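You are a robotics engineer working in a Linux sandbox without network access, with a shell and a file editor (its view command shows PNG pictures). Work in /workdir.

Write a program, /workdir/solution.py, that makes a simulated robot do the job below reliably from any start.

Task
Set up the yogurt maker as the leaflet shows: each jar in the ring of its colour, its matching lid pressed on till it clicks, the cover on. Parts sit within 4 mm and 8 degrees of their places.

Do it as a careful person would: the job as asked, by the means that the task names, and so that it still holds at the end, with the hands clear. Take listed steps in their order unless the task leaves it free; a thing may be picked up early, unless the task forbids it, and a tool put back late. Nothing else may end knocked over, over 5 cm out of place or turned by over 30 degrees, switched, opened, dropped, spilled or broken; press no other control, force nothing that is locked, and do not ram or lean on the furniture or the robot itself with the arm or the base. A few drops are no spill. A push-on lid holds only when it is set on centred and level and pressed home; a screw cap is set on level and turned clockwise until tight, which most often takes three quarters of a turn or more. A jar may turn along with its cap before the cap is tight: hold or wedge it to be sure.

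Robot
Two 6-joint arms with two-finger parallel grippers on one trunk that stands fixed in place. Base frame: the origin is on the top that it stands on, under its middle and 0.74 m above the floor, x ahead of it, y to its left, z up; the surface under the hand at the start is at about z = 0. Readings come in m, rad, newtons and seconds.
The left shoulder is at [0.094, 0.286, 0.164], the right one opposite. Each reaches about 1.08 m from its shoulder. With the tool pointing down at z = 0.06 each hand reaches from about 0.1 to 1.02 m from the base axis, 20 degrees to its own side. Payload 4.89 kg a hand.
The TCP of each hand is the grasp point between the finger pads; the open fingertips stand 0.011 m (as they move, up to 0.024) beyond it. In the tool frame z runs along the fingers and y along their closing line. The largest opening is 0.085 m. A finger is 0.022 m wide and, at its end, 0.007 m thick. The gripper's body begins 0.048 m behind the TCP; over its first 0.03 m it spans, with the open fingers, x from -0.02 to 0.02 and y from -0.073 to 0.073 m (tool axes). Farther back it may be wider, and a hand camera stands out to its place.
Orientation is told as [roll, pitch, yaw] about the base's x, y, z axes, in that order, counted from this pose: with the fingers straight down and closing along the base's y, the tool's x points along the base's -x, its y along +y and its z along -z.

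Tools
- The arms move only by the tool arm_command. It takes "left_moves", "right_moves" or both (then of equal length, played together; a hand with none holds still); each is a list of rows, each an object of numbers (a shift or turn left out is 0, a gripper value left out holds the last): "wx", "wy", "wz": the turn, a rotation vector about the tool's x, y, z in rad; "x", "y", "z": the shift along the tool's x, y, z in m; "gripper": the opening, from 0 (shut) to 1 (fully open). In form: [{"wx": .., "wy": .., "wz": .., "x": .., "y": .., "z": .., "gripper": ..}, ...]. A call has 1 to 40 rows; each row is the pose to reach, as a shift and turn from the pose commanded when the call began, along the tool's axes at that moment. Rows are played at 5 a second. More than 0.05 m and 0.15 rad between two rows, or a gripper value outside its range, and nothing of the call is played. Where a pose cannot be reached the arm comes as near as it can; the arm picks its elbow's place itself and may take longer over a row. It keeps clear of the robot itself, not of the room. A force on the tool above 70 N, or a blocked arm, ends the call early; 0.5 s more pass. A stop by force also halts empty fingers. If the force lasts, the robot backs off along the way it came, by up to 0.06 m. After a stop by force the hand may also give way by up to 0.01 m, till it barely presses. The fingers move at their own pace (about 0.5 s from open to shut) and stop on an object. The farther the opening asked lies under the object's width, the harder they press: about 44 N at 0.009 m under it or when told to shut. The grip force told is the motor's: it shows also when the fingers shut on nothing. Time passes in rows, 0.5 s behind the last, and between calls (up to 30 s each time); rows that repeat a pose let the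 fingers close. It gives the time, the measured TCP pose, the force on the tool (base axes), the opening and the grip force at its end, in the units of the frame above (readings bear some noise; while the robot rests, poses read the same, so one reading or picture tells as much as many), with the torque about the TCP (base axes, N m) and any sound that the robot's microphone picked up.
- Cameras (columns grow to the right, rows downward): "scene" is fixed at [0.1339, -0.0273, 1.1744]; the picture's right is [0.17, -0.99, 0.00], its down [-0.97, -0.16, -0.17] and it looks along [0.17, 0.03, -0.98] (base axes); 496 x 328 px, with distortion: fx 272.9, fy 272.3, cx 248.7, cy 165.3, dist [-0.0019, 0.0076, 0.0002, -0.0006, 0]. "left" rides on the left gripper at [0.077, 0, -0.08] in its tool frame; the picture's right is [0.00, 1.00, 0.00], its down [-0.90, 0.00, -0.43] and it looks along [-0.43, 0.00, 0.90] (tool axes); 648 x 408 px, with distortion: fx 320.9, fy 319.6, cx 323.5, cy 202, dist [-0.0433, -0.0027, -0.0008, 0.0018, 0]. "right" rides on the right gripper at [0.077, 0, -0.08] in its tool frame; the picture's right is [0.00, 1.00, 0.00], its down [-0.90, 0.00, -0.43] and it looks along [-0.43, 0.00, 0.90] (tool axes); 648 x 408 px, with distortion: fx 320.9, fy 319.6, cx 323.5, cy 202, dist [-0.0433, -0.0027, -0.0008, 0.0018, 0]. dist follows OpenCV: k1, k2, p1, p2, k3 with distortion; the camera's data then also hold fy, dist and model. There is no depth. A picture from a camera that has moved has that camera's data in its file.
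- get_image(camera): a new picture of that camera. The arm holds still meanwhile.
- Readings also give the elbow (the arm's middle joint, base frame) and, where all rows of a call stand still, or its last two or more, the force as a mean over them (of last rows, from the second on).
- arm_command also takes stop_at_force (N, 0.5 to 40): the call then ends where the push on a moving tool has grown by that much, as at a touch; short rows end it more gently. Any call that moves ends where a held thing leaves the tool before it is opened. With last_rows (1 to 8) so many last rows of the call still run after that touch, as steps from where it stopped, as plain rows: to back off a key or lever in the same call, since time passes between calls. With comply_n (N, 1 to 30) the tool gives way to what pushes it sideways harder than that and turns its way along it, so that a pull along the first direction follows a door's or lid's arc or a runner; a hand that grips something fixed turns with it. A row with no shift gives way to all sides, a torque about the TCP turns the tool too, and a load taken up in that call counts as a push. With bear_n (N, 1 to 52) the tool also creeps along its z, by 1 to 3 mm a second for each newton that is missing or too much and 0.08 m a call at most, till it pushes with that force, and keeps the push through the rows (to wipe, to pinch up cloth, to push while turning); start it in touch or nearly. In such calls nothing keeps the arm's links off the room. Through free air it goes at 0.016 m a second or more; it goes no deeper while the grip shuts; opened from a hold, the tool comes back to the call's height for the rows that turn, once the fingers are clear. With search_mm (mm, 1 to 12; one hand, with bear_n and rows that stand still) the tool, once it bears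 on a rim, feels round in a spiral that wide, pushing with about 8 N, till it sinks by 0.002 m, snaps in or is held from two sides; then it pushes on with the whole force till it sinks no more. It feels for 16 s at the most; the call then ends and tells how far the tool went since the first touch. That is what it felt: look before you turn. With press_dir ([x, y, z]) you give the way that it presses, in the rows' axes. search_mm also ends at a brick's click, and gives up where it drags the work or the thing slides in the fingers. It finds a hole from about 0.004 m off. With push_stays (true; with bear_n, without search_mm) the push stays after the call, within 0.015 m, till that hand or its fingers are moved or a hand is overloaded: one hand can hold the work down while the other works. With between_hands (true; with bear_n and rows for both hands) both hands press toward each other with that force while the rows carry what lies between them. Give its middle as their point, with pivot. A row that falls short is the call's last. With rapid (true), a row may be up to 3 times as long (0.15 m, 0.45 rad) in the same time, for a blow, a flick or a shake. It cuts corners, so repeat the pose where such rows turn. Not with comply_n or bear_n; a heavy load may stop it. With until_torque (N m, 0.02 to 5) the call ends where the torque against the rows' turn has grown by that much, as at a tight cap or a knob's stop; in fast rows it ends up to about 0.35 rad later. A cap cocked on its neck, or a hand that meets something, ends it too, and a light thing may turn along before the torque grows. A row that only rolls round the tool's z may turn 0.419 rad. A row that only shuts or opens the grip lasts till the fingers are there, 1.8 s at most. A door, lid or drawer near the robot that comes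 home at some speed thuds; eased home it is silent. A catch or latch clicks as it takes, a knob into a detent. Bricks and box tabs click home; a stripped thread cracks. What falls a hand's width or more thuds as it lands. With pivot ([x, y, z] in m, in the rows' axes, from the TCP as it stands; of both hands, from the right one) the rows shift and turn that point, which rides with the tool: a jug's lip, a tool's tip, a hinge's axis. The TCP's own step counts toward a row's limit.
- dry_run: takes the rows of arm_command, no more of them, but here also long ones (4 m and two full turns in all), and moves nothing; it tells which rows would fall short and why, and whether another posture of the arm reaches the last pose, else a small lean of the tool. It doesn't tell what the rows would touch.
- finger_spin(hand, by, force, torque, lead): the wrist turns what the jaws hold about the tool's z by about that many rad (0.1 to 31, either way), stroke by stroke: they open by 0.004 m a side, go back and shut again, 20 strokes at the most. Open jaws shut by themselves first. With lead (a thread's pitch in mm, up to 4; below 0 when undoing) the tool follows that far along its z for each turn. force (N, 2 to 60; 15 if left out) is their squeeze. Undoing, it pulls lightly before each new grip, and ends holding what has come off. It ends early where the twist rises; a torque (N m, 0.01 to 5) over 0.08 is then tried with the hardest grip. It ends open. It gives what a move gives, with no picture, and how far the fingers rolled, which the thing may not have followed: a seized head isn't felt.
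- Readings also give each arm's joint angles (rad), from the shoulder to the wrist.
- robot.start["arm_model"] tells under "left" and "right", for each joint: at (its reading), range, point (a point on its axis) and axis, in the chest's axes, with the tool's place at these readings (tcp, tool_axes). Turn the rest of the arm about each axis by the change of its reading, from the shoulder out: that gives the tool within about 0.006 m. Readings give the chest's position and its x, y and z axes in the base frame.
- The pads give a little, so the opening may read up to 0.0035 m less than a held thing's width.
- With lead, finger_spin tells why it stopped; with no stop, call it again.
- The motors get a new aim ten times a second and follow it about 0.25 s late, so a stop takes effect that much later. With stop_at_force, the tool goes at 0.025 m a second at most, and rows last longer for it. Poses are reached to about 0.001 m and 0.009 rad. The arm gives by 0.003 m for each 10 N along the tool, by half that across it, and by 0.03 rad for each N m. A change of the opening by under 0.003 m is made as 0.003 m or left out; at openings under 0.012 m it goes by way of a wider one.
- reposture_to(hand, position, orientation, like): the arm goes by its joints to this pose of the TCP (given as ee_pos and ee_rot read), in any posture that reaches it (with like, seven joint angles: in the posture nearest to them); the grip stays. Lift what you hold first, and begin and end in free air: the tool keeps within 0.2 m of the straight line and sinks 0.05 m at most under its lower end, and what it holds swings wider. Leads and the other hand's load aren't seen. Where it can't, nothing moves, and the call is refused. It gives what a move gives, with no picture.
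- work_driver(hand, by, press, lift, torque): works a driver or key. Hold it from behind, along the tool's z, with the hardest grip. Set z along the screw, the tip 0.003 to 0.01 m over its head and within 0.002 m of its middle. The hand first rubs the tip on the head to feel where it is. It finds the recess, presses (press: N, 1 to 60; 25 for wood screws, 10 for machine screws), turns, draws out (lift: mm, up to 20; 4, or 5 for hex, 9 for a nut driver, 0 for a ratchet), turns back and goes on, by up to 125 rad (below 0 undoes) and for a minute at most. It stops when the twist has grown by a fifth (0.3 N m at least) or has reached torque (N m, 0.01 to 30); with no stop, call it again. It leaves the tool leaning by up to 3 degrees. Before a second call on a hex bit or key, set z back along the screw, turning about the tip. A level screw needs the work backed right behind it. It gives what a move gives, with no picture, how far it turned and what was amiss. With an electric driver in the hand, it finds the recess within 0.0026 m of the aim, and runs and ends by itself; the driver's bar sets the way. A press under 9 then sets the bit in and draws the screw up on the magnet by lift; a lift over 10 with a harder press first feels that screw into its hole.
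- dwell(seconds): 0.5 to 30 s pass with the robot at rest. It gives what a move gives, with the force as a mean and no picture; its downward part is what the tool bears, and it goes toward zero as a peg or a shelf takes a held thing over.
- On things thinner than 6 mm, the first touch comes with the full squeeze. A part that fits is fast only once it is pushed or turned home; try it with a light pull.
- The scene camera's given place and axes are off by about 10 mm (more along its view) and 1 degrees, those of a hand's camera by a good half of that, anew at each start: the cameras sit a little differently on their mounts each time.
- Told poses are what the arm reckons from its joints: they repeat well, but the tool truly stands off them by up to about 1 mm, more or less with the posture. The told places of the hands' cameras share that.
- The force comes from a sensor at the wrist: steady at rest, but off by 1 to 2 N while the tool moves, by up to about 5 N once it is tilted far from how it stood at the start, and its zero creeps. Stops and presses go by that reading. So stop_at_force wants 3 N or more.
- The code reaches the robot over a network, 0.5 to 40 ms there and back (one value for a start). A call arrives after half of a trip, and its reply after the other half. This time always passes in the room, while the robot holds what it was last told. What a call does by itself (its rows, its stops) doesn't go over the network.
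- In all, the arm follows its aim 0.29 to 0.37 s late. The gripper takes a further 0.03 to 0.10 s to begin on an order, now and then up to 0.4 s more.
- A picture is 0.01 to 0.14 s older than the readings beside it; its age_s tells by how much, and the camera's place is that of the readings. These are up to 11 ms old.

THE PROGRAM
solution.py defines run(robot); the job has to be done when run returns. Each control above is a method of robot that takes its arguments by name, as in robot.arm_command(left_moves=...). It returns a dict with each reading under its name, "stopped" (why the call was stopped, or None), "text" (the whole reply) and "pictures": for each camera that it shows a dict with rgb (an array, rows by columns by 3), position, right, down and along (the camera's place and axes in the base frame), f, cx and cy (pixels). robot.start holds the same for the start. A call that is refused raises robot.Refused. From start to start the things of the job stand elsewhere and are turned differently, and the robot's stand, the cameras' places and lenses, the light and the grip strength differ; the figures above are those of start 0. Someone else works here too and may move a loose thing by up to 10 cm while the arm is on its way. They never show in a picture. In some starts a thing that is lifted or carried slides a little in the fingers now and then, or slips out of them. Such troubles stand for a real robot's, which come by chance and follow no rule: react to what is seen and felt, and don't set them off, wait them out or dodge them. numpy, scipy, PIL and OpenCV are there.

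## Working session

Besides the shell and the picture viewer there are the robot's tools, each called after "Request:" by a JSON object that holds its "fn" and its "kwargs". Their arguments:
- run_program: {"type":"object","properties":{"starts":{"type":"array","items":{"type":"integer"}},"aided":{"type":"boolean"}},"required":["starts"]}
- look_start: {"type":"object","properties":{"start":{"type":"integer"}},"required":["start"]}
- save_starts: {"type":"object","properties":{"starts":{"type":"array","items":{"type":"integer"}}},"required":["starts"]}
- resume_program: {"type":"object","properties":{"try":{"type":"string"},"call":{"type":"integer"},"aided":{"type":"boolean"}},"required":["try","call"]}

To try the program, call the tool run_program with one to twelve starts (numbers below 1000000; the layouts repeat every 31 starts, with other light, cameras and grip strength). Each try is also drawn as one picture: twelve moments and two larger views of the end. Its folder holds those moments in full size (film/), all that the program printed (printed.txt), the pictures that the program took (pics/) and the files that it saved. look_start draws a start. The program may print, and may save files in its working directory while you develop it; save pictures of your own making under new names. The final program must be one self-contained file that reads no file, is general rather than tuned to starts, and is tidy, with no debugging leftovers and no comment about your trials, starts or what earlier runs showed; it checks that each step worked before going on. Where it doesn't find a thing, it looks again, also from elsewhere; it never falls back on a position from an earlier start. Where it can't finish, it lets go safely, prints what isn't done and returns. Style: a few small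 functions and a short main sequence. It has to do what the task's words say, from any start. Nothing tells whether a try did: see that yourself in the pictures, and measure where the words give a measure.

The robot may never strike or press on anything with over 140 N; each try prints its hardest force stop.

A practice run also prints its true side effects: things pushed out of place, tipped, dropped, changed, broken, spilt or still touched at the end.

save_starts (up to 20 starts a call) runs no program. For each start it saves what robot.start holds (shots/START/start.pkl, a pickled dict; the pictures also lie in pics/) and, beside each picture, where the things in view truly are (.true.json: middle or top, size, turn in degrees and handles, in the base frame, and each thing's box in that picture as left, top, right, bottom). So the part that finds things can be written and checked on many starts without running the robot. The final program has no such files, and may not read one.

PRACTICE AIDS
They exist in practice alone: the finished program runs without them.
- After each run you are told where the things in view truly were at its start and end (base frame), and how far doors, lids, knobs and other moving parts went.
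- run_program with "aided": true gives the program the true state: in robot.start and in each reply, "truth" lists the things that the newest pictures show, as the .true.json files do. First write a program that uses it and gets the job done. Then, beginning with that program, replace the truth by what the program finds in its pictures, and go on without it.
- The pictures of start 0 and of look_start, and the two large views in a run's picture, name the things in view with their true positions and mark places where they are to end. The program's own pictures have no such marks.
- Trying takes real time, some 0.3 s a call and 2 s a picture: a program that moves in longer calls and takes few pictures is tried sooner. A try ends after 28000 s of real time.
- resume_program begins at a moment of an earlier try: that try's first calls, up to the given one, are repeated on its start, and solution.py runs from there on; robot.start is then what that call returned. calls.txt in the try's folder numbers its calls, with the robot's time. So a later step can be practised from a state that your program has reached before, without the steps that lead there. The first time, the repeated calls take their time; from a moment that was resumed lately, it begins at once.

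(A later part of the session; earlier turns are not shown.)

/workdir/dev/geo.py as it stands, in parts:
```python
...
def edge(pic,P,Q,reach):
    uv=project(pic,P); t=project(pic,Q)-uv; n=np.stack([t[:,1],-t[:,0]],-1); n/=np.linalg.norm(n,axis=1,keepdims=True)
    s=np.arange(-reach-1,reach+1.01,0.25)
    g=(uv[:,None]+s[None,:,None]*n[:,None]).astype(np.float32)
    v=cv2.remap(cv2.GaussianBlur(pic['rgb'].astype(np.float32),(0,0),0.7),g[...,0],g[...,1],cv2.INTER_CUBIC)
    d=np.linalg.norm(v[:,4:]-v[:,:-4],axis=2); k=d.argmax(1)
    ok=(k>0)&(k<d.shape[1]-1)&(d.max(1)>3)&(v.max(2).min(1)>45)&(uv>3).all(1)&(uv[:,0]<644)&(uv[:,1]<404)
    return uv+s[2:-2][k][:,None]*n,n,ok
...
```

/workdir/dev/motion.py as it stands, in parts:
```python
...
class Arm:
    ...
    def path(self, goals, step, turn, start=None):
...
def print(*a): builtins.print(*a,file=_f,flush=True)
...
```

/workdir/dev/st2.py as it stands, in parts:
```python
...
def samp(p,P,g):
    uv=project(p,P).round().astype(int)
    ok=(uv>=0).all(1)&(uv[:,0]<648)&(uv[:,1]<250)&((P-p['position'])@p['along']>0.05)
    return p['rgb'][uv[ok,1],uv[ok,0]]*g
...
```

View /workdir/dev/a.png

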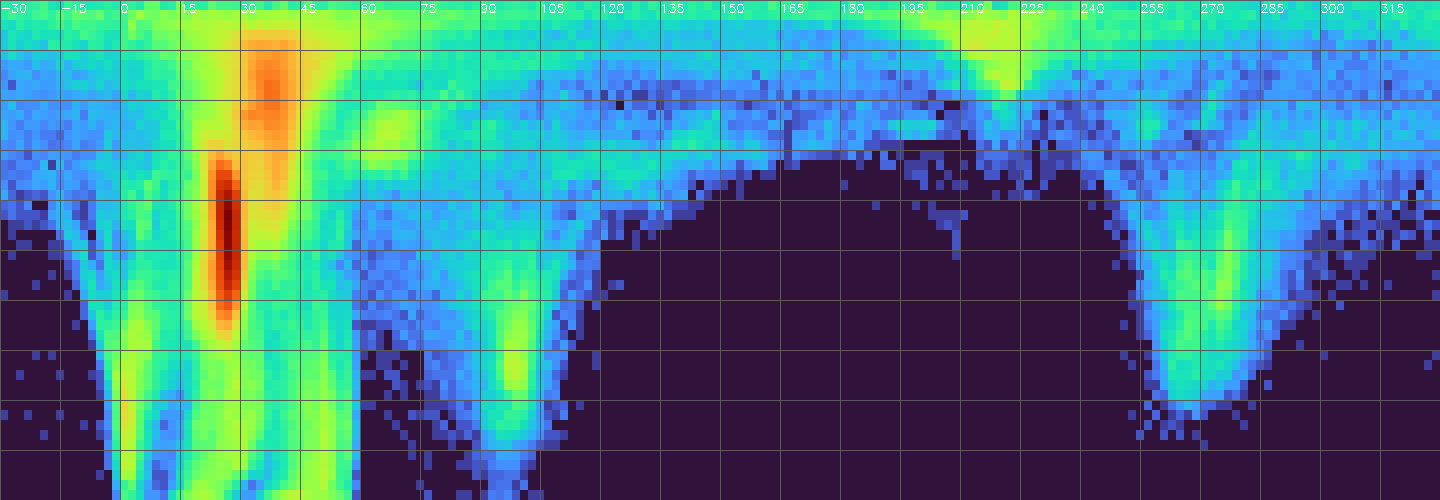

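```bash
cd /workdir/dev; cat > p0_head.py <<'E'
"""Sets up the yogurt maker: carrier into the base, each jar in its ring, each lid snapped on, cover on.

Lengths are in m, angles in rad, in the robot's base frame, whose z = 0 is the table top.
A pose of a hand is [x, y, z, yaw, lean]; a positive lean lifts the hand's camera.
"""
import cv2
import numpy as np
from scipy.optimize import least_squares, linear_sum_assignment
from scipy.spatial.transform import Rotation

UP = np.array([0.0, 0.0, 1.0])
FULL_OPENING = 0.085

COLOURS = ["red", "purple", "yellow", "green", "orange"]  # the rings, anticlockwise from the base's label
BASE_RADIUS, BASE_HEIGHT, BASE_FLOOR, BASE_LEDGE = 0.1076, 0.058, 0.026, 0.050
RING_SPREAD, RING_OUTER, RING_INNER, RING_HEIGHT = 0.063, 0.031, 0.0268, 0.016
JAR_RADIUS, JAR_HEIGHT, YOGURT_RADIUS, YOGURT_HEIGHT = 0.026, 0.066, 0.021, 0.058
LID_RADIUS, LID_HEIGHT = 0.027, 0.014
COVER_RADIUS, COVER_HEIGHT, KNOB_RADIUS, KNOB_FOOT = 0.1025, 0.085, 0.016, 0.066


class Trouble(Exception):
    """A step went wrong in a way that a fresh look and another attempt may mend."""


# ---------------------------------------------------------------- geometry

def wrap(angle):
    return (angle + np.pi) % (2 * np.pi) - np.pi


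def heading(angle):
    return np.stack([np.cos(angle), np.sin(angle), np.zeros_like(angle)], -1)


def ramp(value, low, high):
    return np.clip((value - low) / (high - low), 0, 1)


def apart(a, b):
    return np.hypot(a[..., 0] - b[..., 0], a[..., 1] - b[..., 1])


def tool_axes(yaw, lean=0.0, roll=0.0):
    return Rotation.from_euler("xyz", [roll, lean, yaw]).as_matrix() @ np.diag([-1.0, 1.0, -1.0])


def tip_length(opening):
    return 0.024 - 0.013 * (opening / FULL_OPENING) ** 2.3

E
cat > p1_view.py <<'E'

# ---------------------------------------------------------------- pictures

TABLE_COLOUR = np.array([130.0, 100.0, 74.0])
TINTS = {  # hue and its tolerance in degrees, least saturation, least chroma
    "red": (0, 13, 0.45, 25), "orange": (28, 12, 0.66, 55), "yellow": (51, 11, 0.55, 35),
    "green": (100, 25, 0.35, 15), "purple": (275, 35, 0.25, 12), "teal": (160, 45, 0.12, 8)}


class Camera:
    """What is learnt of a hand's camera: its shift and turn on the mount, and its white balance."""

    def __init__(self):
        self.mount, self.gain = np.zeros(6), np.ones(3)


class View:
    """One picture of a hand's camera."""

    def __init__(self, camera, picture, point, axes, opening):
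        self.camera, self.picture, self.cues = camera, picture, {}
        self.free = np.ones(picture["rgb"].shape[:2], np.uint8)
        half, tip = opening / 2 - 0.001, tip_length(opening) + 0.002
        finger = np.array([(x, y, z) for x in (-0.013, 0.013) for y, z in
                           ((half, tip), (half + 0.011, tip), (half + 0.02, -0.02), (0.08, -0.05), (half - 0.004, -0.04))])
        for side in (1, -1):
            outline = self.project(point + (finger * [1, side, 1]) @ axes.T)
            cv2.fillConvexPoly(self.free, cv2.convexHull(outline.astype(np.int32)), 0)
        self.free[:2], self.free[-2:], self.free[:, :2], self.free[:, -2:] = 0, 0, 0, 0

    @property
    def axes(self):
        told = np.array([self.picture[key] for key in ("right", "down", "along")]).T
        return told @ Rotation.from_rotvec(self.camera.mount[3:]).as_matrix()

    @property
    def eye(self):
        return self.picture["position"] + self.axes @ self.camera.mount[:3]

    @property
    def rgb(self):
        return (self.picture["rgb"] * self.camera.gain).astype(np.float32)

    def project(self, points):
        p = self.picture
        local = (points - self.eye) @ self.axes
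        x, y = np.moveaxis(local[..., :2] / np.maximum(local[..., 2:], 1e-3), -1, 0)
        k1, k2, p1, p2, _ = p["dist"]
        r = np.minimum(x * x + y * y, 3)
        bulge = 1 + k1 * r + k2 * r * r
        return np.stack([p["f"] * (x * bulge + 2 * p1 * x * y + p2 * (r + 2 * x * x)) + p["cx"],
                         p["fy"] * (y * bulge + p1 * (r + 2 * y * y) + 2 * p2 * x * y) + p["cy"]], -1)

    def read(self, image, pixels):
        """The image's values at a 2-D array of pixels, and which of them are in sight."""
        pixels = pixels.astype(np.float32)
        return (cv2.remap(image, pixels, None, cv2.INTER_LINEAR),
                cv2.remap(self.free, pixels, None, cv2.INTER_NEAREST) > 0)

    def cue(self, name):
        """How much each pixel looks like the named tint; "white" is the least of its three channels."""
        if name not in self.cues:
            rgb = self.rgb
            if name == "white":
                self.cues[name] = rgb.min(2) / 255
            else:
                hue, saturation, value = cv2.split(cv2.cvtColor(rgb, cv2.COLOR_RGB2HSV))
                middle, tolerance, least, chroma = TINTS[name]
                off = np.abs((hue - middle + 180) % 360 - 180)
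                self.cues[name] = (ramp(off, 1.2 * tolerance, 0.8 * tolerance) * ramp(saturation, least - 0.06, least + 0.06)
                                   * ramp(saturation * value, 0.6 * chroma, 1.4 * chroma))
        return self.cues[name]


# ---------------------------------------------------------------- finding things roughly

CELL = 0.002
TABLE = np.stack(np.meshgrid(np.arange(-0.12, 0.68, CELL), np.arange(-0.74, 0.78, CELL), [0.0], indexing="ij"), -1)[:, :, 0]


def from_above(view, cue, z):
    return view.read(view.cue(cue), view.project(TABLE + z * UP))


def offsets(radius):
    steps = np.arange(-round(radius / CELL), round(radius / CELL) + 1) * CELL
    x, y = np.meshgrid(steps, steps, indexing="ij")
    return x, y, np.hypot(x, y) + 1e-9


def correlate(image, kernel):
    return cv2.filter2D(image.astype(np.float32), -1, kernel.astype(np.float32), borderType=cv2.BORDER_CONSTANT)


def patch_votes(view, tint, z, inner, outer):
    """For each table cell, how well a disc or ring of this tint fits there, from 0 to 1."""
    flat, seen = from_above(view, tint, z)
    r = offsets(outer + 0.02)[2]
    body = (r >= inner) & (r <= outer)
    around = (r > outer + 0.008) & (r < outer + 0.02) | (r < inner - 0.008)
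    return correlate(flat * seen, body / body.sum() - around / around.sum())


def rim_votes(view, z, radius):
    """For each table cell, how much of a circle round it is the edge of something white, up to 1."""
    flat, seen = from_above(view, "white", z)
    slope_x, slope_y = np.gradient(cv2.GaussianBlur(flat, (0, 0), 0.8))
    weight = cv2.erode(seen.astype(np.uint8), np.ones((5, 5))) / (np.hypot(slope_x, slope_y) + 0.012)
    x, y, r = offsets(radius + 0.004)
    band = np.exp(-((r - radius) / 0.0015) ** 2)
    band /= -band.sum() * r
    return correlate(slope_x * weight, band * x) + correlate(slope_y * weight, band * y)


def peak(votes):
    cell = np.unravel_index(votes.argmax(), votes.shape)
    return TABLE[cell].copy(), votes[cell]


def ring_centres(hub, front):
    return hub + RING_SPREAD * heading(front + np.arange(5) * 2 * np.pi / 5)


def carrier_votes(views, z):
    """The best fit of the five rings for each cell as the hub, and the red ring's direction for it."""
    rings = [np.max([patch_votes(v, c, z + RING_HEIGHT / 2, 0.026, 0.032) for v in views], 0) for c in COLOURS]
    fronts = np.radians(np.arange(0, 360, 4))
    votes = np.zeros((len(fronts), *TABLE.shape[:2]), np.float32)
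    for layer, front in zip(votes, fronts):
        for ring, shift in zip(rings, ring_centres(0, front)):
            layer += np.roll(ring, -np.round(shift[:2] / CELL).astype(int), (0, 1)) / 5
    return votes.max(0), fronts[votes.argmax(0)]


# ---------------------------------------------------------------- measuring things finely

def outline(view, foot, radius, low, high, cue, count=72):
    """The silhouette of an upright cylinder (of a hole, if the radius is negative): points, outward normals, cue."""
    out = heading(np.arange(count) * 2 * np.pi / count)
    points = foot + radius * out
    facing = np.sum((view.eye - points) * out, 1) > 0
    return points + np.where(facing, low, high)[:, None] * UP, out, cue


def edges(view, points, out, cue, reach):
    """Searches across a contour for the place where the cue falls off: pixels, their normals, and which were found."""
    pixels = view.project(points)
    along = view.project(points + 1e-3 * np.cross(UP, out)) - pixels
    normal = along[:, ::-1] * [1, -1] / np.linalg.norm(along, axis=1, keepdims=True)
    normal *= np.sign(np.sum(normal * (view.project(points + 1e-3 * out) - pixels), 1, keepdims=True))
    steps = np.arange(-reach - 1.5, reach + 1.6, 0.25)
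    values, seen = view.read(view.cue(cue), pixels[:, None] + steps[:, None] * normal[:, None])
    values = cv2.GaussianBlur(values, (9, 1), 2.0)
    fall = values[:, :-8] - values[:, 8:]
    best = fall.argmax(1)
    found = seen.all(1) & (best > 0) & (best < fall.shape[1] - 1) & (fall.max(1) > (0.02 if cue == "white" else 0.15))
    return pixels + steps[4:-4][best, None] * normal, normal, found, seen.all(1)


def fit(views, model, guess, leeway, reaches=(10, 5, 2.5)):
    """Fits model(view, values), a list of outlines, to the views' edges.

    Returns the values and the share of the visible contour that lies on an edge.
    """
    guess = values = np.array(guess, float)
    for reach in reaches:
        marks = [[edges(view, *part, reach) for part in model(view, values)] for view in views]

        def misses(trial):
            return np.concatenate([np.sum((view.project(part[0]) - pixels) * normal, 1)[found]
                                   for view, found_parts in zip(views, marks)
                                   for part, (pixels, normal, found, _) in zip(model(view, trial), found_parts)])
        values = least_squares(lambda trial: np.r_[misses(trial), (trial - guess) / leeway], values,
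                               x_scale=leeway, loss="cauchy", f_scale=reach / 4, max_nfev=15).x
    visible = sum(mark[3].sum() for parts in marks for mark in parts)
    return values, np.sum(np.abs(misses(values)) < 1.5) / max(visible, 30)
E
cat > t.py <<'E'
import pickle,glob,time,sys
src=''.join(open('/workdir/dev/'+f).read() for f in ('p0_head.py','p1_view.py'))
exec(src)
np.set_printoptions(suppress=True,linewidth=200,precision=2)
def save(f,im): cv2.imwrite('/workdir/dev/'+f,np.ascontiguousarray(np.clip(im,0,255).astype(np.uint8)[...,::-1]))
def grid(ims,n):
    ims=list(ims)
    while len(ims)%n: ims.append(np.zeros_like(ims[0]))
    return np.vstack([np.hstack(ims[i:i+n]) for i in range(0,len(ims),n)])
def load(f):
    D=pickle.load(open(f,'rb')); L=D['log'] if isinstance(D,dict) else D
    cams=dict(left=Camera(),right=Camera()); V=[]
    for l in L:
        v=View(cams[l['arm']],l['pic'],l['point'],l['axes'],l['opening']); v.l=l; v.tag=l['tag']; v.arm=l['arm']; v.name=l.get('name'); v.T={t['name']:t for t in l['truth']}; V.append(v)
    for a,c in cams.items():
        px=[]
        for v in V:
            if v.arm==a and v.tag=='survey':
                col,seen=v.read(v.rgb,v.project(TABLE[110:320:2,100:650:2])); px.append(col[seen])
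        c.gain=TABLE_COLOUR/np.median(np.vstack(px),0)
    return V,cams
LOGS=sorted(glob.glob('/workdir/runs/00[78]*/log.pkl'))
def tfoot(t):
    c=np.array(t['centre']); c[2]=t['foot_top_z'][0]
    return c-0.006*heading(np.radians(t['yaw']-90)) if t['name']=='jar carrier' else c
def draw(v,parts,k=2):
    im=cv2.resize(np.clip(v.rgb,0,255).astype(np.uint8),None,fx=k,fy=k,interpolation=cv2.INTER_CUBIC)
    for P in parts:
        for u in (v.project(P[0])+0.5)*k-0.5: cv2.circle(im,tuple(int(round(x)) for x in u),1,(0,0,255),-1)
    return im
E
cat > t1.py <<'E'
from t import *
ims=[]
for f in LOGS:
    V,cams=load(f)
    T={}
    for v in V[:6]: T.update(v.T)
    b=tfoot(T['yogurt maker base'])
    for a,c in cams.items():
        t0=time.time()
        S=[v for v in V if v.arm==a and v.tag=='survey']; C=[v for v in V if v.arm==a and v.tag=='calib']
        pk=[peak(rim_votes(v,BASE_HEIGHT,BASE_RADIUS)) for v in S]
        p,s=max(pk,key=lambda x:x[1])
        def model(v,x):
            c.mount=x[2:]
            return [outline(v,np.r_[x[:2],0],BASE_RADIUS,BASE_HEIGHT,BASE_HEIGHT,'white',120)]
        x,q=fit(S+C,model,np.r_[p[:2],np.zeros(6)],np.r_[0.02,0.02,[0.005]*3,[0.012]*3],(20,14,10,5,2.5,2.5))
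        print(f.split('/')[3],a,[(round(float(s),2),round(1000*float(apart(p,b)))) for p,s in pk],(x[:2]-b[:2])*1000,x[2:5]*1000,np.degrees(x[5:]),round(q,2),round(time.time()-t0,1))
v=V[15]
save('a.png',grid([V[i].rgb*(0.5+0.5*V[i].free[...,None])+(1-V[i].free[...,None])*[0,60,0] for i in (1,8,15,19,47,59)],3))
E
python3 t1.py
```

```text
007_start1 left [(0.84, 4), (0.33, 6), (0.75, 6)] [0.93 0.13] [-1.23 -2.43  5.81] [ 0.18 -0.46 -0.29] 0.97 0.6
007_start1 right [(0.58, 4), (0.69, 3), (0.91, 2)] [-0.22  1.35] [ 4.7   3.88 -1.4 ] [ 0.35 -0.26 -0.02] 0.98 0.5
007_start2 left [(0.65, 4), (0.49, 4), (0.8, 1)] [0.95 0.71] [-0.13  2.48  2.19] [0.11 0.2  0.38] 0.98 0.5
007_start2 right [(0.55, 6), (0.5, 5), (0.9, 5)] [-0.17  0.85] [-0.57 -0.53  2.66] [-0.52 -0.25  0.02] 0.97 0.4
007_start22 left [(0.42, 5), (0.75, 5), (0.83, 2)] [-0.04 -0.75] [ 0.54  0.48 -4.97] [-0.13 -0.11  0.34] 0.96 0.5
007_start22 right [(0.83, 10), (0.49, 9), (0.81, 5)] [-0.17  0.62] [  2.89   4.87 -12.66] [ 0.01 -0.16 -0.13] 0.97 0.5
007_start8 left [(0.89, 3), (0.22, 41), (0.78, 5)] [-0.11  0.49] [-2.2  -1.82 -3.55] [-0.31  0.63 -0.32] 0.96 0.7
007_start8 right [(0.39, 286), (0.34, 8), (0.37, 19)] [ 151.69 -254.42] [  6.65   5.49 -24.38] [-0.26 -2.59 -0.26] 0.6 0.8
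008_start0 left [(0.65, 10), (0.89, 10), (0.64, 14)] [-0.07 -0.9 ] [5.27 3.92 0.79] [-0.3   0.21  0.76] 0.95 0.6
008_start0 right [(0.5, 8), (0.9, 0), (0.65, 4)] [0.   0.23] [-1.21  1.62 -5.14] [0.3  0.11 0.45] 0.94 0.6
008_start11 left [(0.47, 5), (0.72, 3), (0.65, 3)] [ 0.4  -0.19] [ 1.82  1.17 -1.12] [ 0.37 -0.02  0.37] 0.97 0.5
008_start11 right [(0.5, 3), (0.32, 8), (0.25, 13)] [ 0.14 -0.73] [3.81 0.47 9.44] [0.03 0.21 0.34] 0.98 0.6
008_start20 left [(0.85, 6), (0.78, 3), (0.53, 6)] [0.23 2.31] [ 5.38 -0.75  3.95] [ 0.14  0.07 -0.53] 0.98 0.6
008_start20 right [(0.41, 11), (0.49, 9), (0.69, 3)] [-1.49  0.43] [-1.42  3.38  7.54] [ 0.36 -0.45  0.35] 0.98 0.5
008_start29 left [(0.38, 5), (0.69, 4), (0.62, 6)] [0.76 0.32] [-4.41  3.18  3.94] [ 0.02 -0.13  0.11] 0.96 0.5
008_start29 right [(0.89, 9), (0.92, 9), (0.49, 10)] [-0.48 -0.17] [-4.73  2.41 -5.42] [-0.66  0.19  0.12] 0.98 0.5
008_start3 left [(0.69, 7), (0.83, 8), (0.49, 13)] [-0.02  0.13] [-5.2   6.41  4.54] [ 0.14 -0.29  0.3 ] 0.98 0.4
008_start3 right [(0.69, 16), (0.92, 8), (0.89, 6)] [-0.48  0.4 ] [ 8.46  4.81 -5.41] [ 0.96 -0.13  0.8 ] 0.98 0.5
008_start6 left [(0.58, 18), (0.66, 17), (0.36, 29)] [0.49 0.6 ] [-8.89  5.56  8.23] [-0.61 -0.72  0.17] 0.95 0.6
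008_start6 right [(0.68, 7), (0.81, 5), (0.4, 2)] [ 0.34 -0.49] [-1.2  -0.04  3.63] [ 0.49  0.09 -0.55] 0.97 0.5
```

View /workdir/dev/a.png

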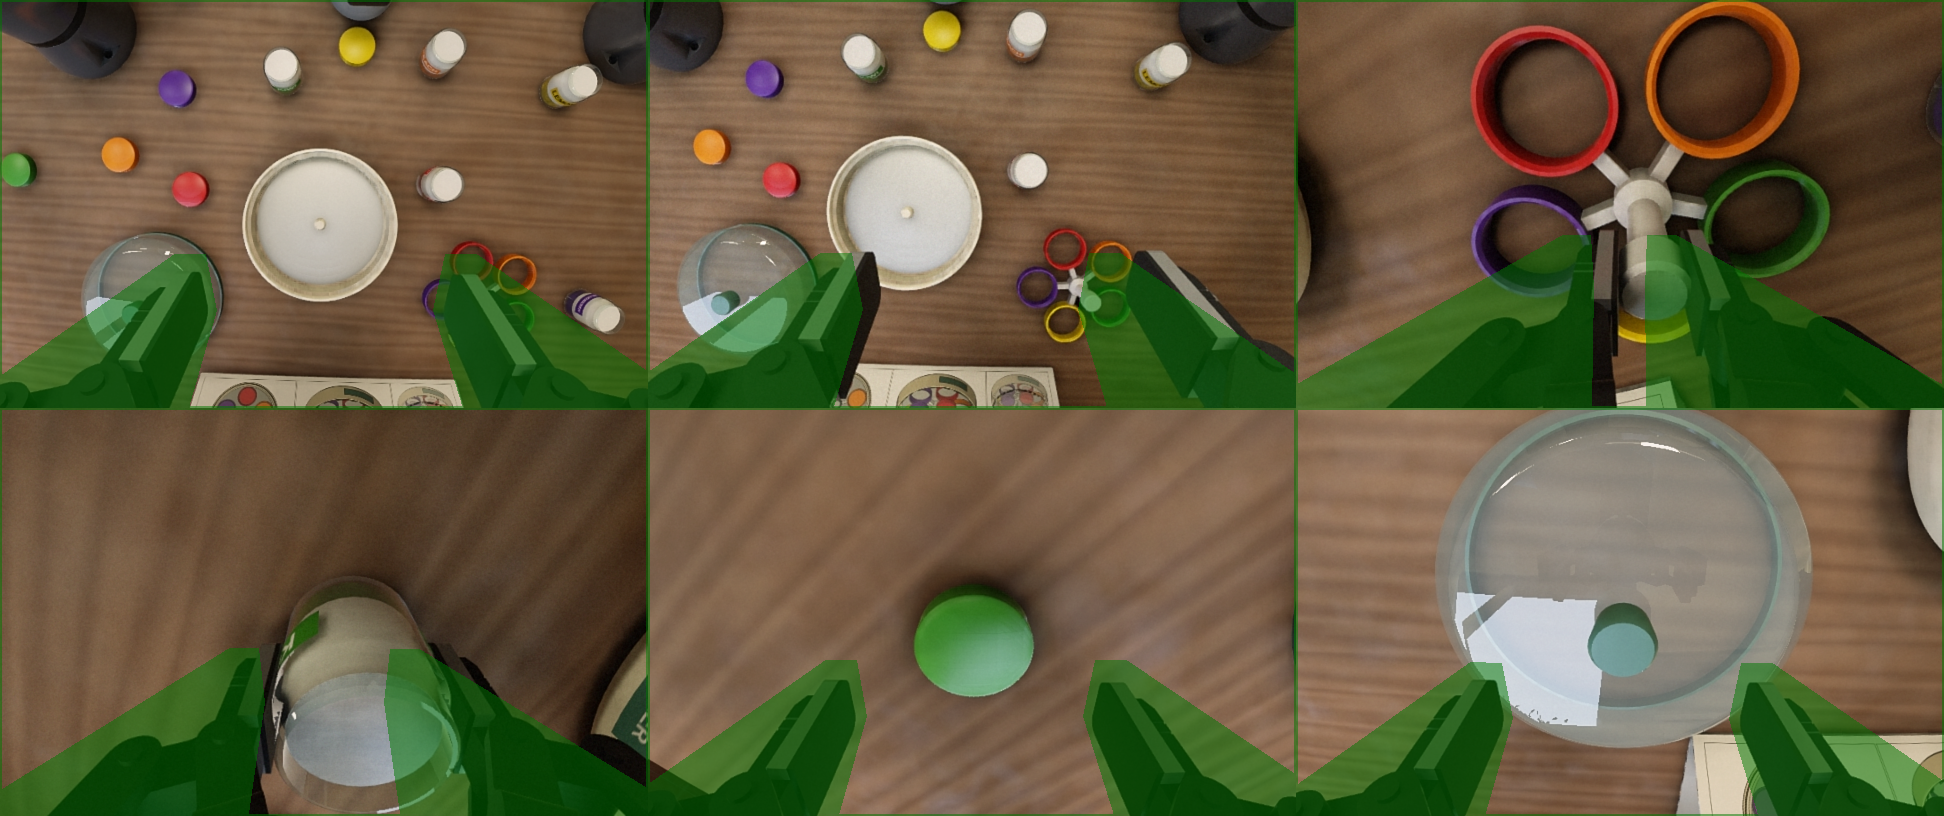

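```bash
cd /workdir/dev; python3 - <<'E'
s=open('p1_view.py').read()
a=s.index("    def __init__(self, camera, picture"); b=s.index("    @property\n    def axes")
s=s[:a]+'''    def __init__(self, camera, picture, point, axes, opening):
        self.camera, self.picture, self.cues = camera, picture, {}
        half, tip = opening / 2 - 0.001, tip_length(opening) + 0.002
        corners = np.array([(x, y, z) for x in (-0.013, 0.013) for y, z in (
            (half, tip), (half + 0.011, tip), (half + 0.018, -0.02), (half + 0.04, -0.045), (half, -0.04))])
        self.fingers = [point + (corners * [1, side, 1]) @ axes.T for side in (1, -1)]

'''+s[b:]
s=s.replace('''        pixels = pixels.astype(np.float32)
        return (cv2.remap(image, pixels, None, cv2.INTER_LINEAR),
                cv2.remap(self.free, pixels, None, cv2.INTER_NEAREST) > 0)
''','''        pixels = pixels.astype(np.float32)
        free = np.pad(np.ones(np.subtract(image.shape[:2], 4), np.uint8), 2)
        for corners in self.fingers:
            cv2.fillConvexPoly(free, cv2.convexHull(self.project(corners).astype(np.int32)), 0)
        return cv2.remap(image, pixels, None, cv2.INTER_LINEAR), cv2.remap(free, pixels, None, cv2.INTER_NEAREST) > 0
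''')
open('p1_view.py','w').write(s)
E
cat >> t.py <<'E'
def calibrate_all(V,cams,verbose=False):
    B={}
    for a,c in cams.items():
        S=[v for v in V if v.arm==a and v.tag=='survey']; C=[v for v in V if v.arm==a and v.tag=='calib']
        votes=sum(cv2.dilate(np.max([rim_votes(v,BASE_HEIGHT+dz,BASE_RADIUS) for dz in (-0.016,0,0.016)],0),np.ones((7,7))) for v in S)
        p,s=peak(cv2.GaussianBlur(votes,(0,0),2))
        def model(v,x):
            c.mount=x[2:]
            return [outline(v,np.r_[x[:2],0],BASE_RADIUS,BASE_HEIGHT,BASE_HEIGHT,'white',120)]
        x,q=fit(S+C,model,np.r_[p[:2],np.zeros(6)],np.r_[0.02,0.02,[0.005]*3,[0.012]*3],(20,14,10,5,2.5,2.5))
        c.mount=x[2:]; B[a]=x[:2]
        for v in S+C: v.cues={}
        if verbose:
            b=tfoot(S[1].T['yogurt maker base']); s2=(votes*(apart(TABLE,p)>0.05)).max()
            print(a,round(float(s),2),round(float(s2),2),round(1000*float(apart(p,b))),(x[:2]-b[:2])*1000,x[2:5]*1000,np.degrees(x[5:]),round(q,2))
    return B
import os
def loadc(f):
    V,cams=load(f); g=f.replace('log.pkl','mount.pkl')
    if not os.path.exists(g):
        calibrate_all(V,cams,True); pickle.dump({a:c.mount for a,c in cams.items()},open(g,'wb'))
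    for a,m in pickle.load(open(g,'rb')).items(): cams[a].mount=m
    return V,cams
E
cat > t2.py <<'E'
from t import *
import collections
R=collections.defaultdict(list); ims={}
for f in LOGS:
    V,cams=loadc(f)
    for v in V:
        if v.tag!='hover' or v.name not in v.T: continue
        n=v.name; p=tfoot(v.T[n])
        if 'lid' in n: k='lid'; m=lambda v,x:[outline(v,np.r_[x[:2],0],x[2],0.0,0.013,n.split()[0])]; g=[0.027]
        elif 'yogurt' in n: k='jar'; m=lambda v,x:[outline(v,np.r_[x[:2],0],x[2],0.058,0.058,'white')]; g=[0.022]
        elif 'cover' in n: k='cover'; m=lambda v,x:[outline(v,np.r_[x[:2],0],x[2],0.066,0.085,'teal')]; g=[0.016]
        else:
            k='carrier'; m=lambda v,x:[outline(v,c,r,0,RING_HEIGHT,col) for c,col in zip(ring_centres(np.r_[x[:2],0],x[4]),COLOURS) for r in (x[2],-x[3])]; g=[0.031,0.0268,np.radians(v.T[n]['yaw']-90)]
        x,q=fit([v],m,np.r_[p[:2],g],np.r_[0.01,0.01,[0.01]*len(g)],(6,4,2.5))
        d=v.l['axes'].T@np.r_[x[:2]-p[:2],0]
        R[k].append(np.r_[d[:2]*1000,x[2:4]*1000,q])
        if len(ims.setdefault(k,[]))<3 and np.random.rand()<(0.2 if k in('jar','lid') else 1):
            u=v.project(p+UP*v.T[n]['size'][2]/2); im=draw(v,m(v,x),3); x0=int(np.clip(u[0]*3-250,0,1944-500)); y0=int(np.clip(u[1]*3-250,0,1224-500)); ims[k].append(im[y0:y0+500,x0:x0+500])
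for k,r in R.items():
    r=np.array(r); print(k,len(r),'mean',r.mean(0),'sd',r.std(0),'min',r.min(0),'max',r.max(0))
save('a.png',grid(sum(ims.values(),[]),4))
E
python3 t2.py
```

```text
left 2.09 0.79 5 [0.93 0.13] [-1.23 -2.41  5.81] [ 0.18 -0.46 -0.29] 0.97
right 2.1 0.53 2 [-0.23  1.36] [ 4.69  3.87 -1.4 ] [ 0.35 -0.26 -0.02] 0.99
left 1.87 0.7 2 [0.96 0.71] [-0.13  2.46  2.23] [0.11 0.19 0.38] 0.98
right 1.91 0.73 4 [-0.17  0.86] [-0.58 -0.53  2.68] [-0.52 -0.25  0.02] 0.97
left 1.9 0.48 1 [-0.03 -0.76] [ 0.54  0.5  -4.97] [-0.13 -0.11  0.34] 0.96
right 2.1 0.51 5 [-0.18  0.62] [  2.9    4.86 -12.69] [ 0.01 -0.16 -0.13] 0.97
left 1.76 0.81 3 [-0.11  0.49] [-2.17 -1.82 -3.55] [-0.32  0.62 -0.31] 0.96
right 1.45 1.22 1 [-1.29  0.86] [-0.61  0.73 12.19] [ 0.29 -0.25 -0.33] 0.97
left 2.05 0.59 12 [-0.06 -0.91] [5.3  3.92 0.8 ] [-0.3   0.21  0.76] 0.95
right 1.89 0.57 2 [-0.    0.23] [-1.2   1.63 -5.15] [0.3  0.11 0.45] 0.94
left 1.77 0.47 4 [ 0.4  -0.19] [ 1.83  1.17 -1.11] [ 0.38 -0.02  0.37] 0.97
right 1.79 0.85 9 [ 0.14 -0.72] [3.79 0.45 9.46] [0.02 0.22 0.33] 0.98
left 2.06 0.64 3 [0.22 2.31] [ 5.36 -0.76  3.96] [ 0.14  0.07 -0.54] 0.98
right 2.0 0.84 6 [-1.48  0.42] [-1.45  3.38  7.57] [ 0.36 -0.45  0.34] 0.98
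left 1.71 0.46 6 [0.76 0.32] [-4.38  3.19  3.93] [ 0.02 -0.13  0.1 ] 0.96
right 2.17 0.57 7 [-0.47 -0.18] [-4.75  2.4  -5.42] [-0.67  0.19  0.12] 0.98
left 2.06 0.68 7 [-0.03  0.14] [-5.15  6.39  4.56] [ 0.13 -0.3   0.31] 0.98
right 2.24 0.53 8 [-0.5  0.4] [ 8.43  4.81 -5.39] [ 0.96 -0.12  0.79] 0.98
left 1.86 0.72 18 [0.5  0.58] [-8.86  5.55  8.23] [-0.61 -0.73  0.16] 0.97
right 1.84 0.72 5 [ 0.34 -0.48] [-1.2  -0.04  3.65] [ 0.49  0.09 -0.54] 0.97
carrier 6 mean [-0.81  0.58 31.39 26.8   0.79] sd [0.47 1.12 0.09 0.2  0.02] min [-1.34 -0.81 31.3  26.45  0.76] max [-0.05  2.63 31.57 26.99  0.81]
jar 30 mean [-0.53  0.46 21.3   0.75] sd [1.   0.61 0.66 0.07] min [-1.79 -0.77 20.75  0.5 ] max [ 2.85  1.54 23.88  0.86]
lid 30 mean [-0.44 -0.   26.51  0.85] sd [0.55 0.93 0.27 0.14] min [-1.67 -1.79 25.93  0.54] max [ 0.63  2.08 26.98  1.  ]
cover 7 mean [-0.62  0.19 13.73  0.71] sd [0.55 1.1  0.58 0.09] min [-1.4  -1.02 13.11  0.57] max [ 0.55  1.88 15.04  0.82]
```

View /workdir/dev/a.png

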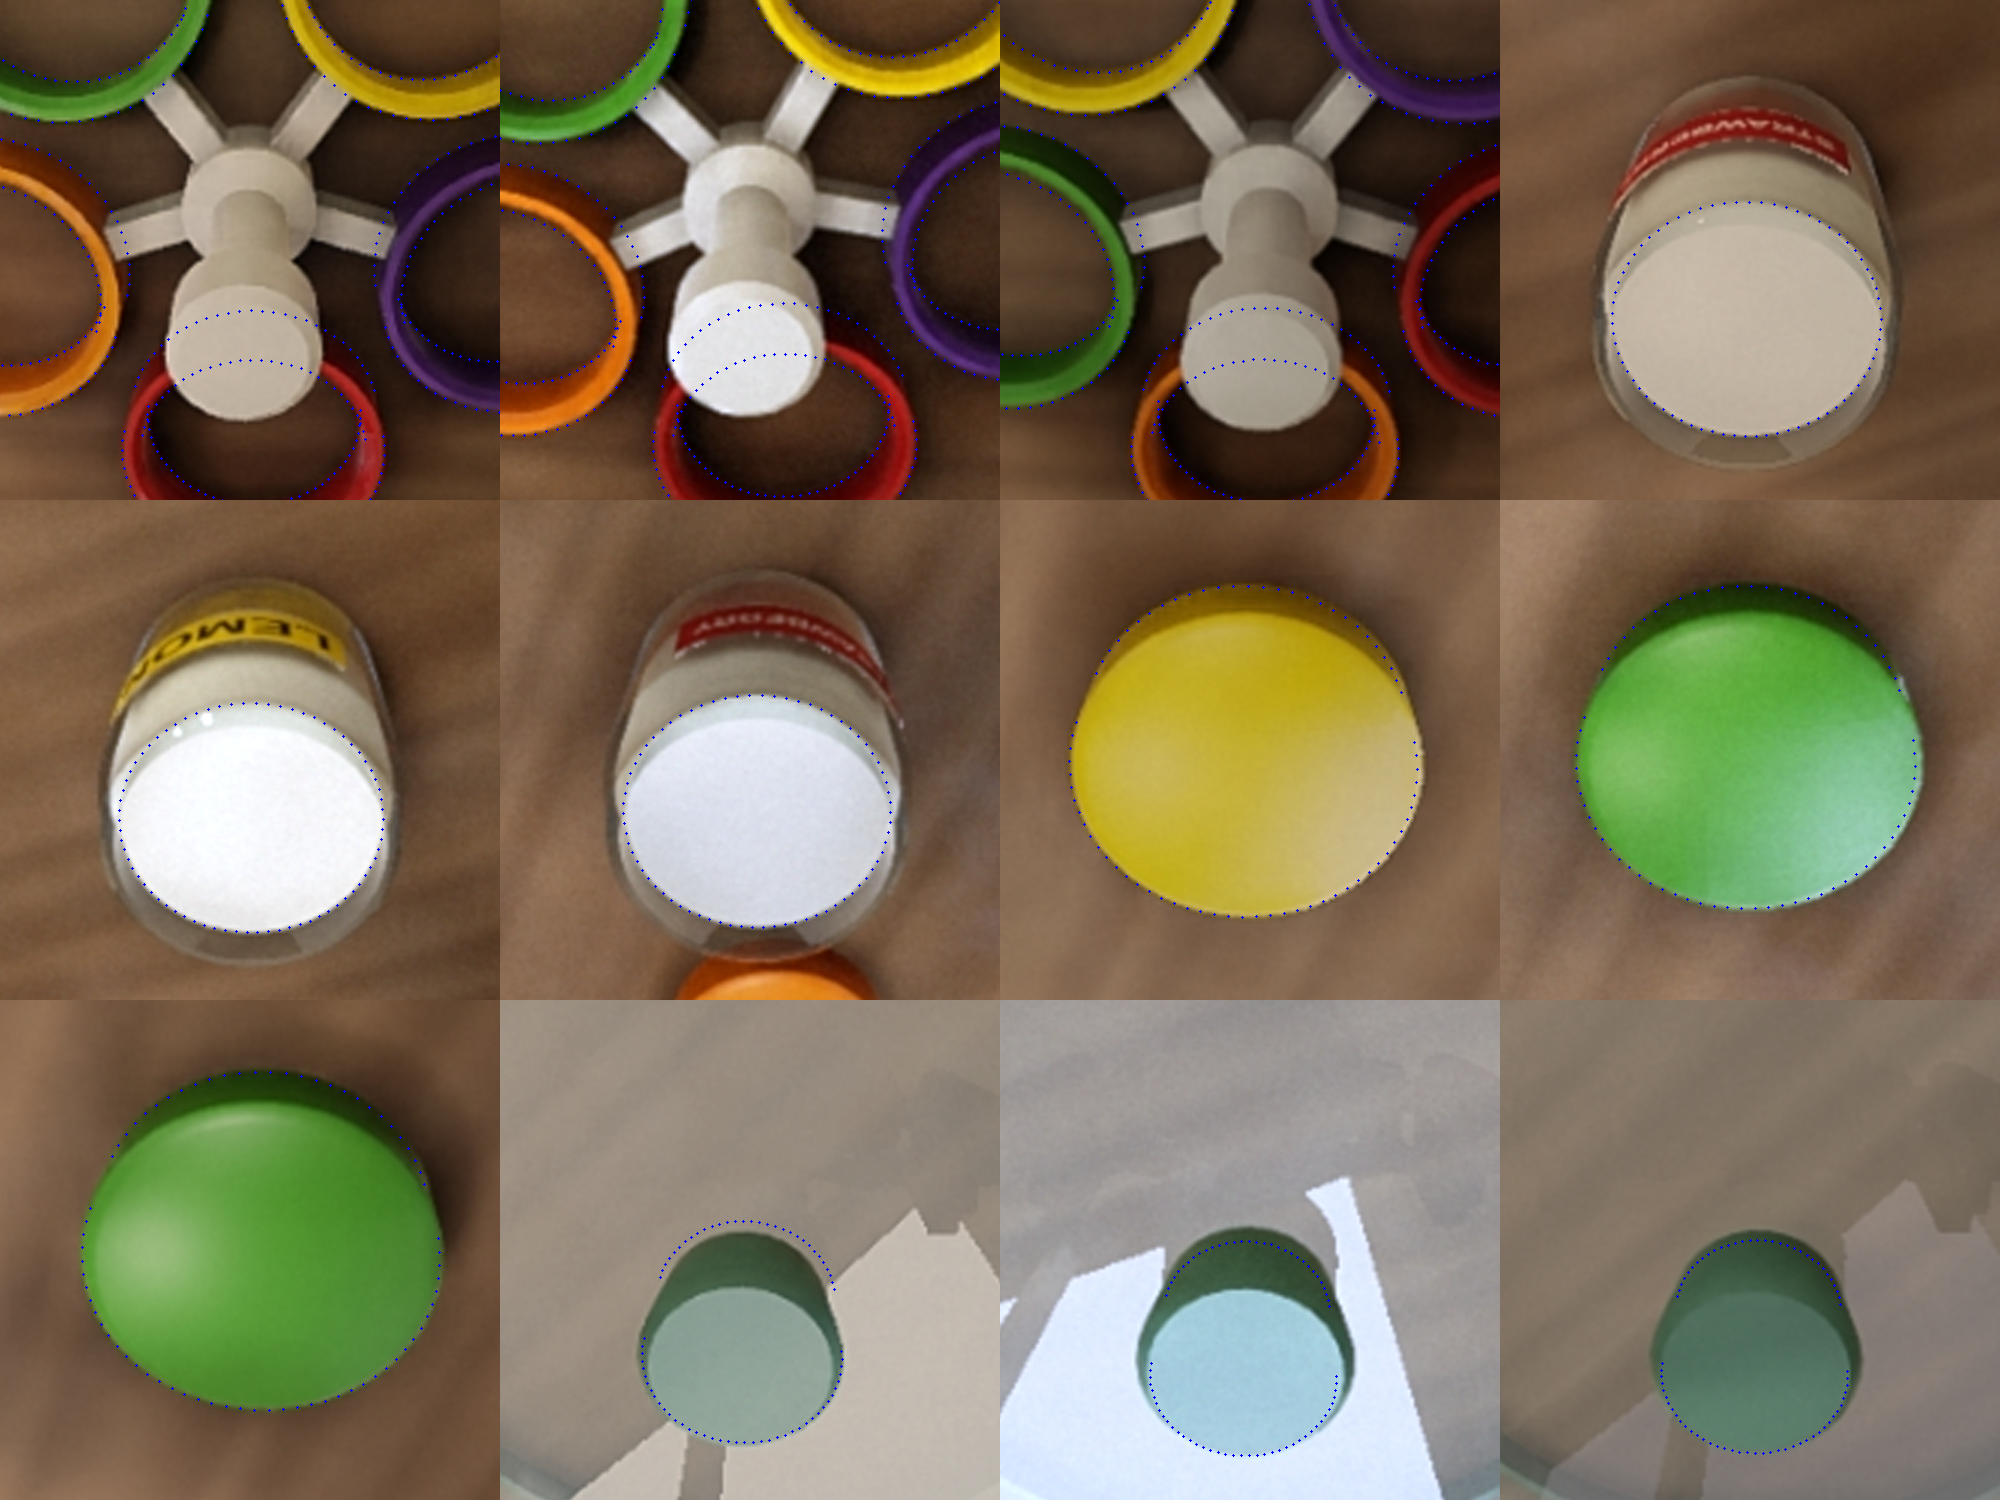

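```bash
cd /workdir/dev; cat > t3.py <<'E'
from t import *
ims=[]
for f in LOGS[4:]:
    V,cams=loadc(f)
    for v in V:
        if v.name=='dome cover' and v.tag in('over','done'):
            t=v.T[v.name]; ims.append(v.rgb); print(f[14:25],v.tag,v.l['axes'].T@(np.array(t['centre'])-v.l['point'])*1000,t['tilt'],t['foot_top_z'],(tfoot(t)-tfoot(v.T['yogurt maker base']))*1000)
save('a.png',grid(ims,3))
E
python3 t3.py
```

```text
008_start0/ over [-0.31  0.06 50.4 ] 0 [0.088, 0.175] [ 0. -1. 88.]
008_start0/ done [  0.68   0.21 122.2 ] 0 [0.05, 0.135] [ 0.  0. 50.]
008_start11 over [ 1.1  0.3 49.6] 0 [0.087, 0.173] [-1.  1. 87.]
008_start11 done [ -0.5    1.14 122.1 ] 0 [0.05, 0.135] [ 1.  1. 50.]
008_start20 over [-0.43 -0.96 48.81] 1 [0.085, 0.173] [ 1.  0. 85.]
008_start20 done [ -0.37  -0.65 122.2 ] 0 [0.05, 0.135] [ 0.  1. 50.]
008_start29 over [-0.8   0.45 49.7 ] 1 [0.089, 0.175] [ 1.  1. 89.]
008_start29 done [ -0.54   0.04 122.  ] 0 [0.05, 0.135] [ 0. -1. 50.]
008_start3/ over [ 1.81  0.55 50.81] 1 [0.086, 0.173] [ 0.  1. 86.]
008_start3/ done [  1.46   0.53 122.39] 0 [0.05, 0.135] [ 0.  1. 50.]
008_start6/ over [ 0.  -0.2 49.6] 0 [0.089, 0.175] [-2. -2. 89.]
008_start6/ done [  0.45   0.25 122.1 ] 0 [0.05, 0.135] [ 0.  0. 50.]
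```

View /workdir/dev/a.png

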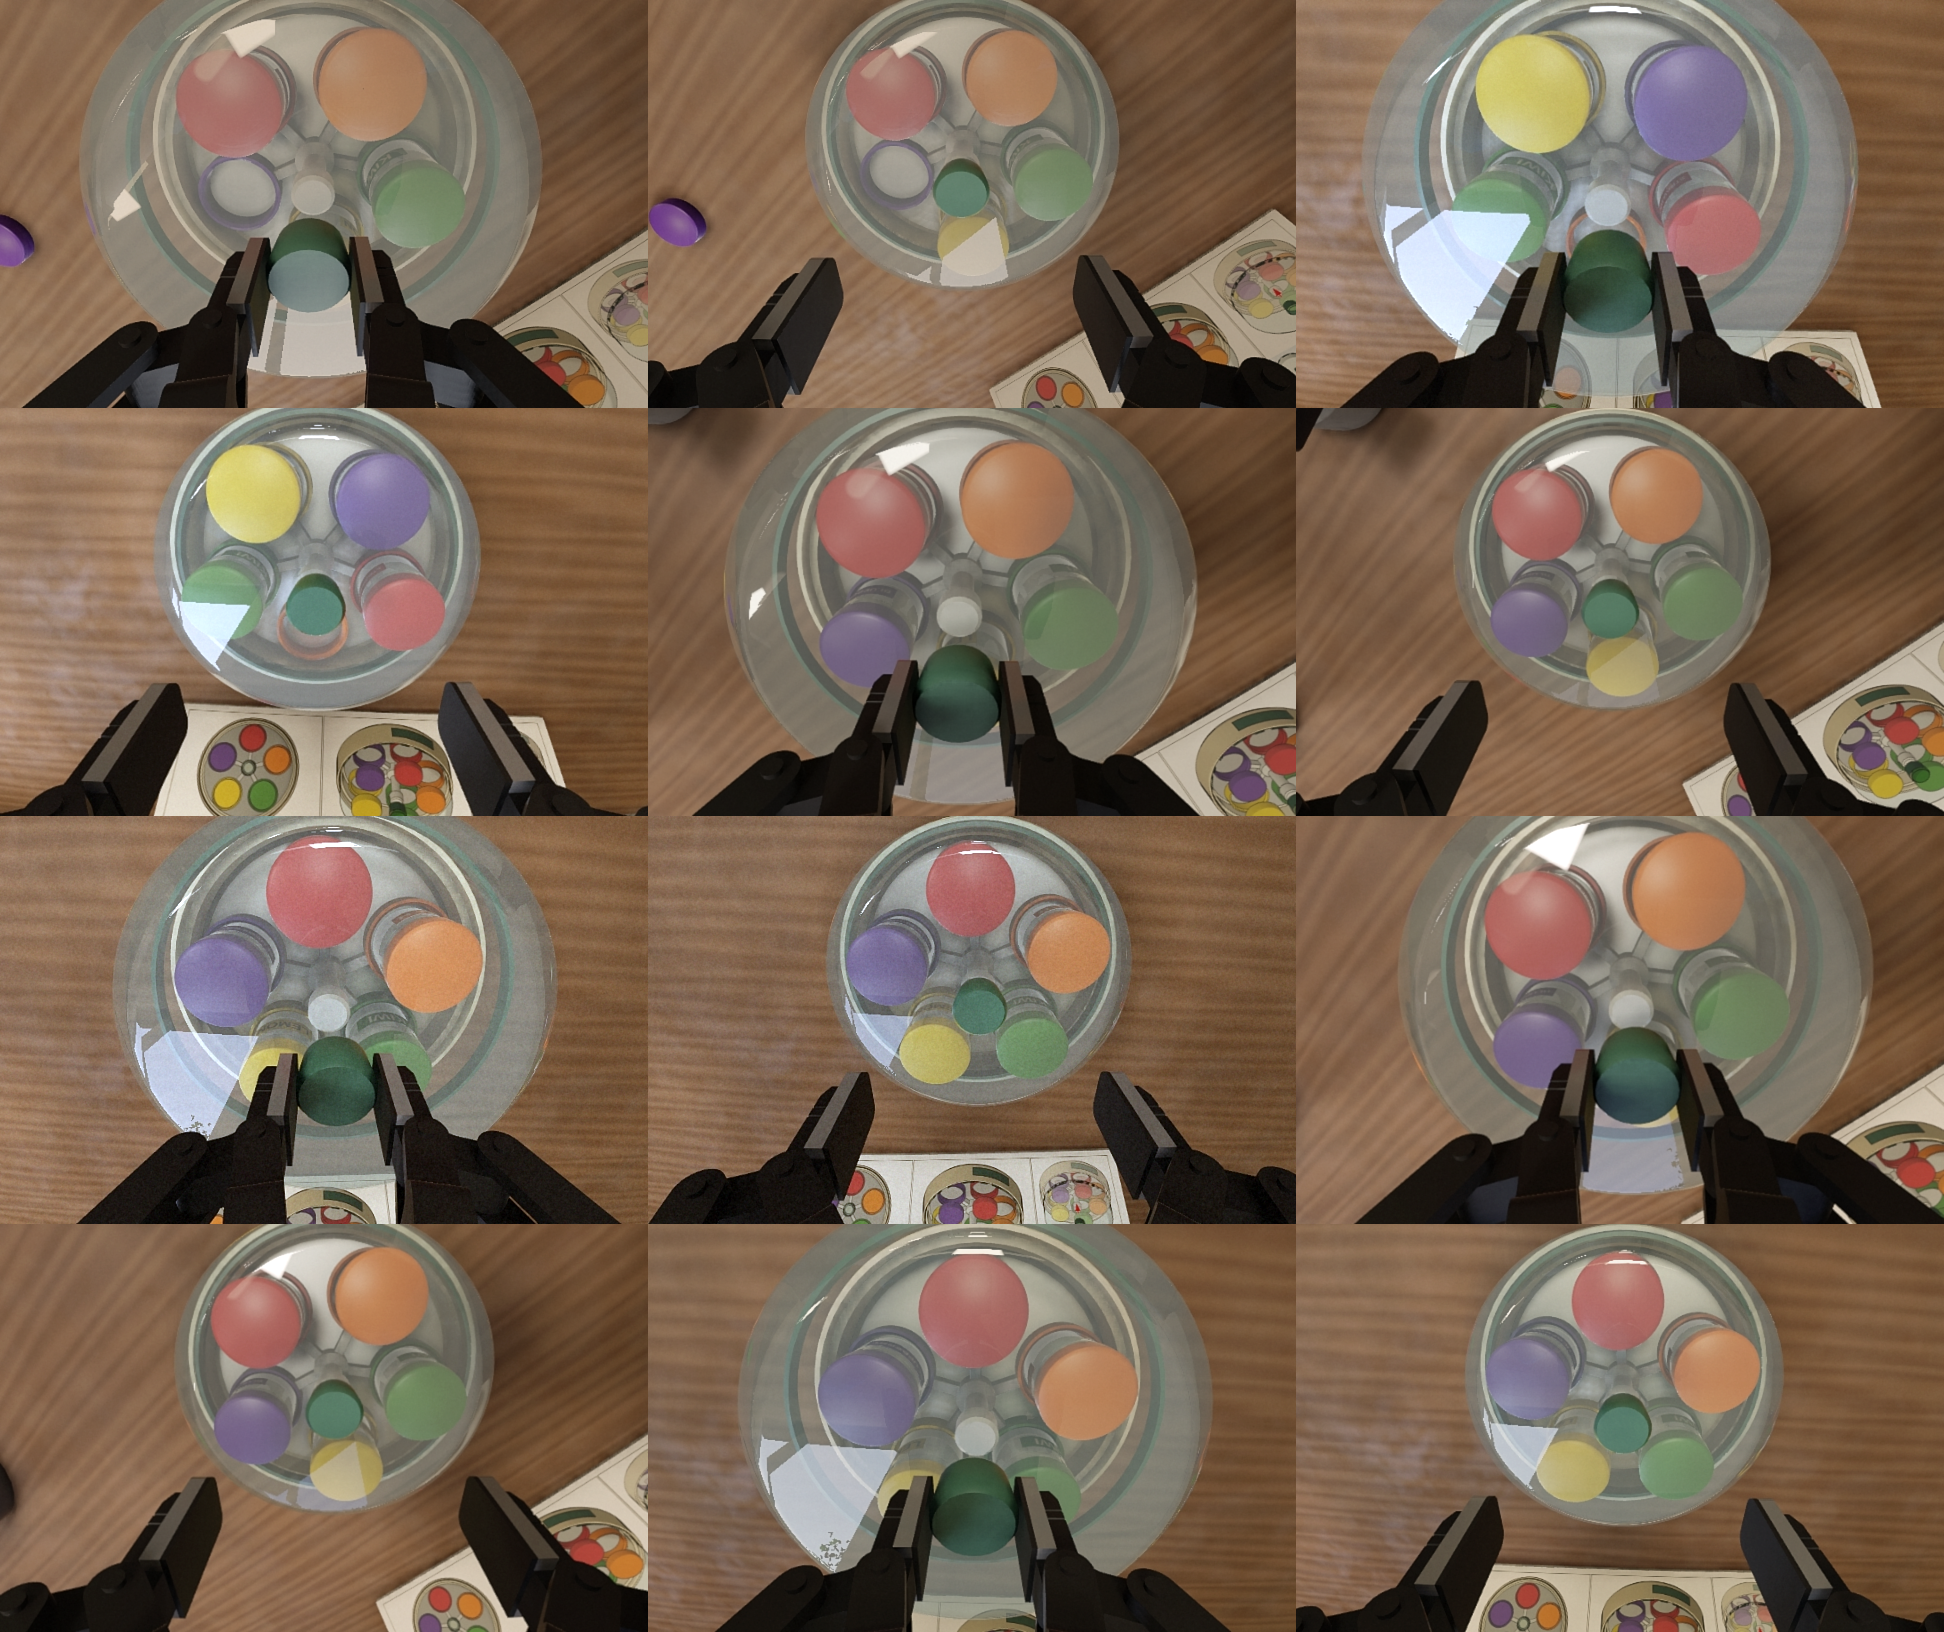

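```bash
cd /workdir/dev; cat > t3.py <<'E'
from t import *
ims=[]
for f in (LOGS[4],LOGS[6],LOGS[7]):
    V,cams=loadc(f)
    for tag in ('hover','over','done'):
        v=[v for v in V if v.name=='dome cover' and v.tag==tag][-1]
        r,g,b=cv2.split(cv2.GaussianBlur(v.rgb,(0,0),0.8)); c=(g-r)/(g+r+20)
        t=v.T[v.name]; p=tfoot(t); im=np.dstack([(c+0.16)*800]*3)
        for rr,z in ((0.1025,0),(0.1,0.055)):
            for u in v.project(outline(v,p,rr,z,z,0,36)[0]): cv2.circle(im,tuple(int(round(x)) for x in u),1,(255,0,0),-1)
        ims.append(im)
save('a.png',grid(ims,3))
E
python3 t3.py
```

```text
(no output)
```

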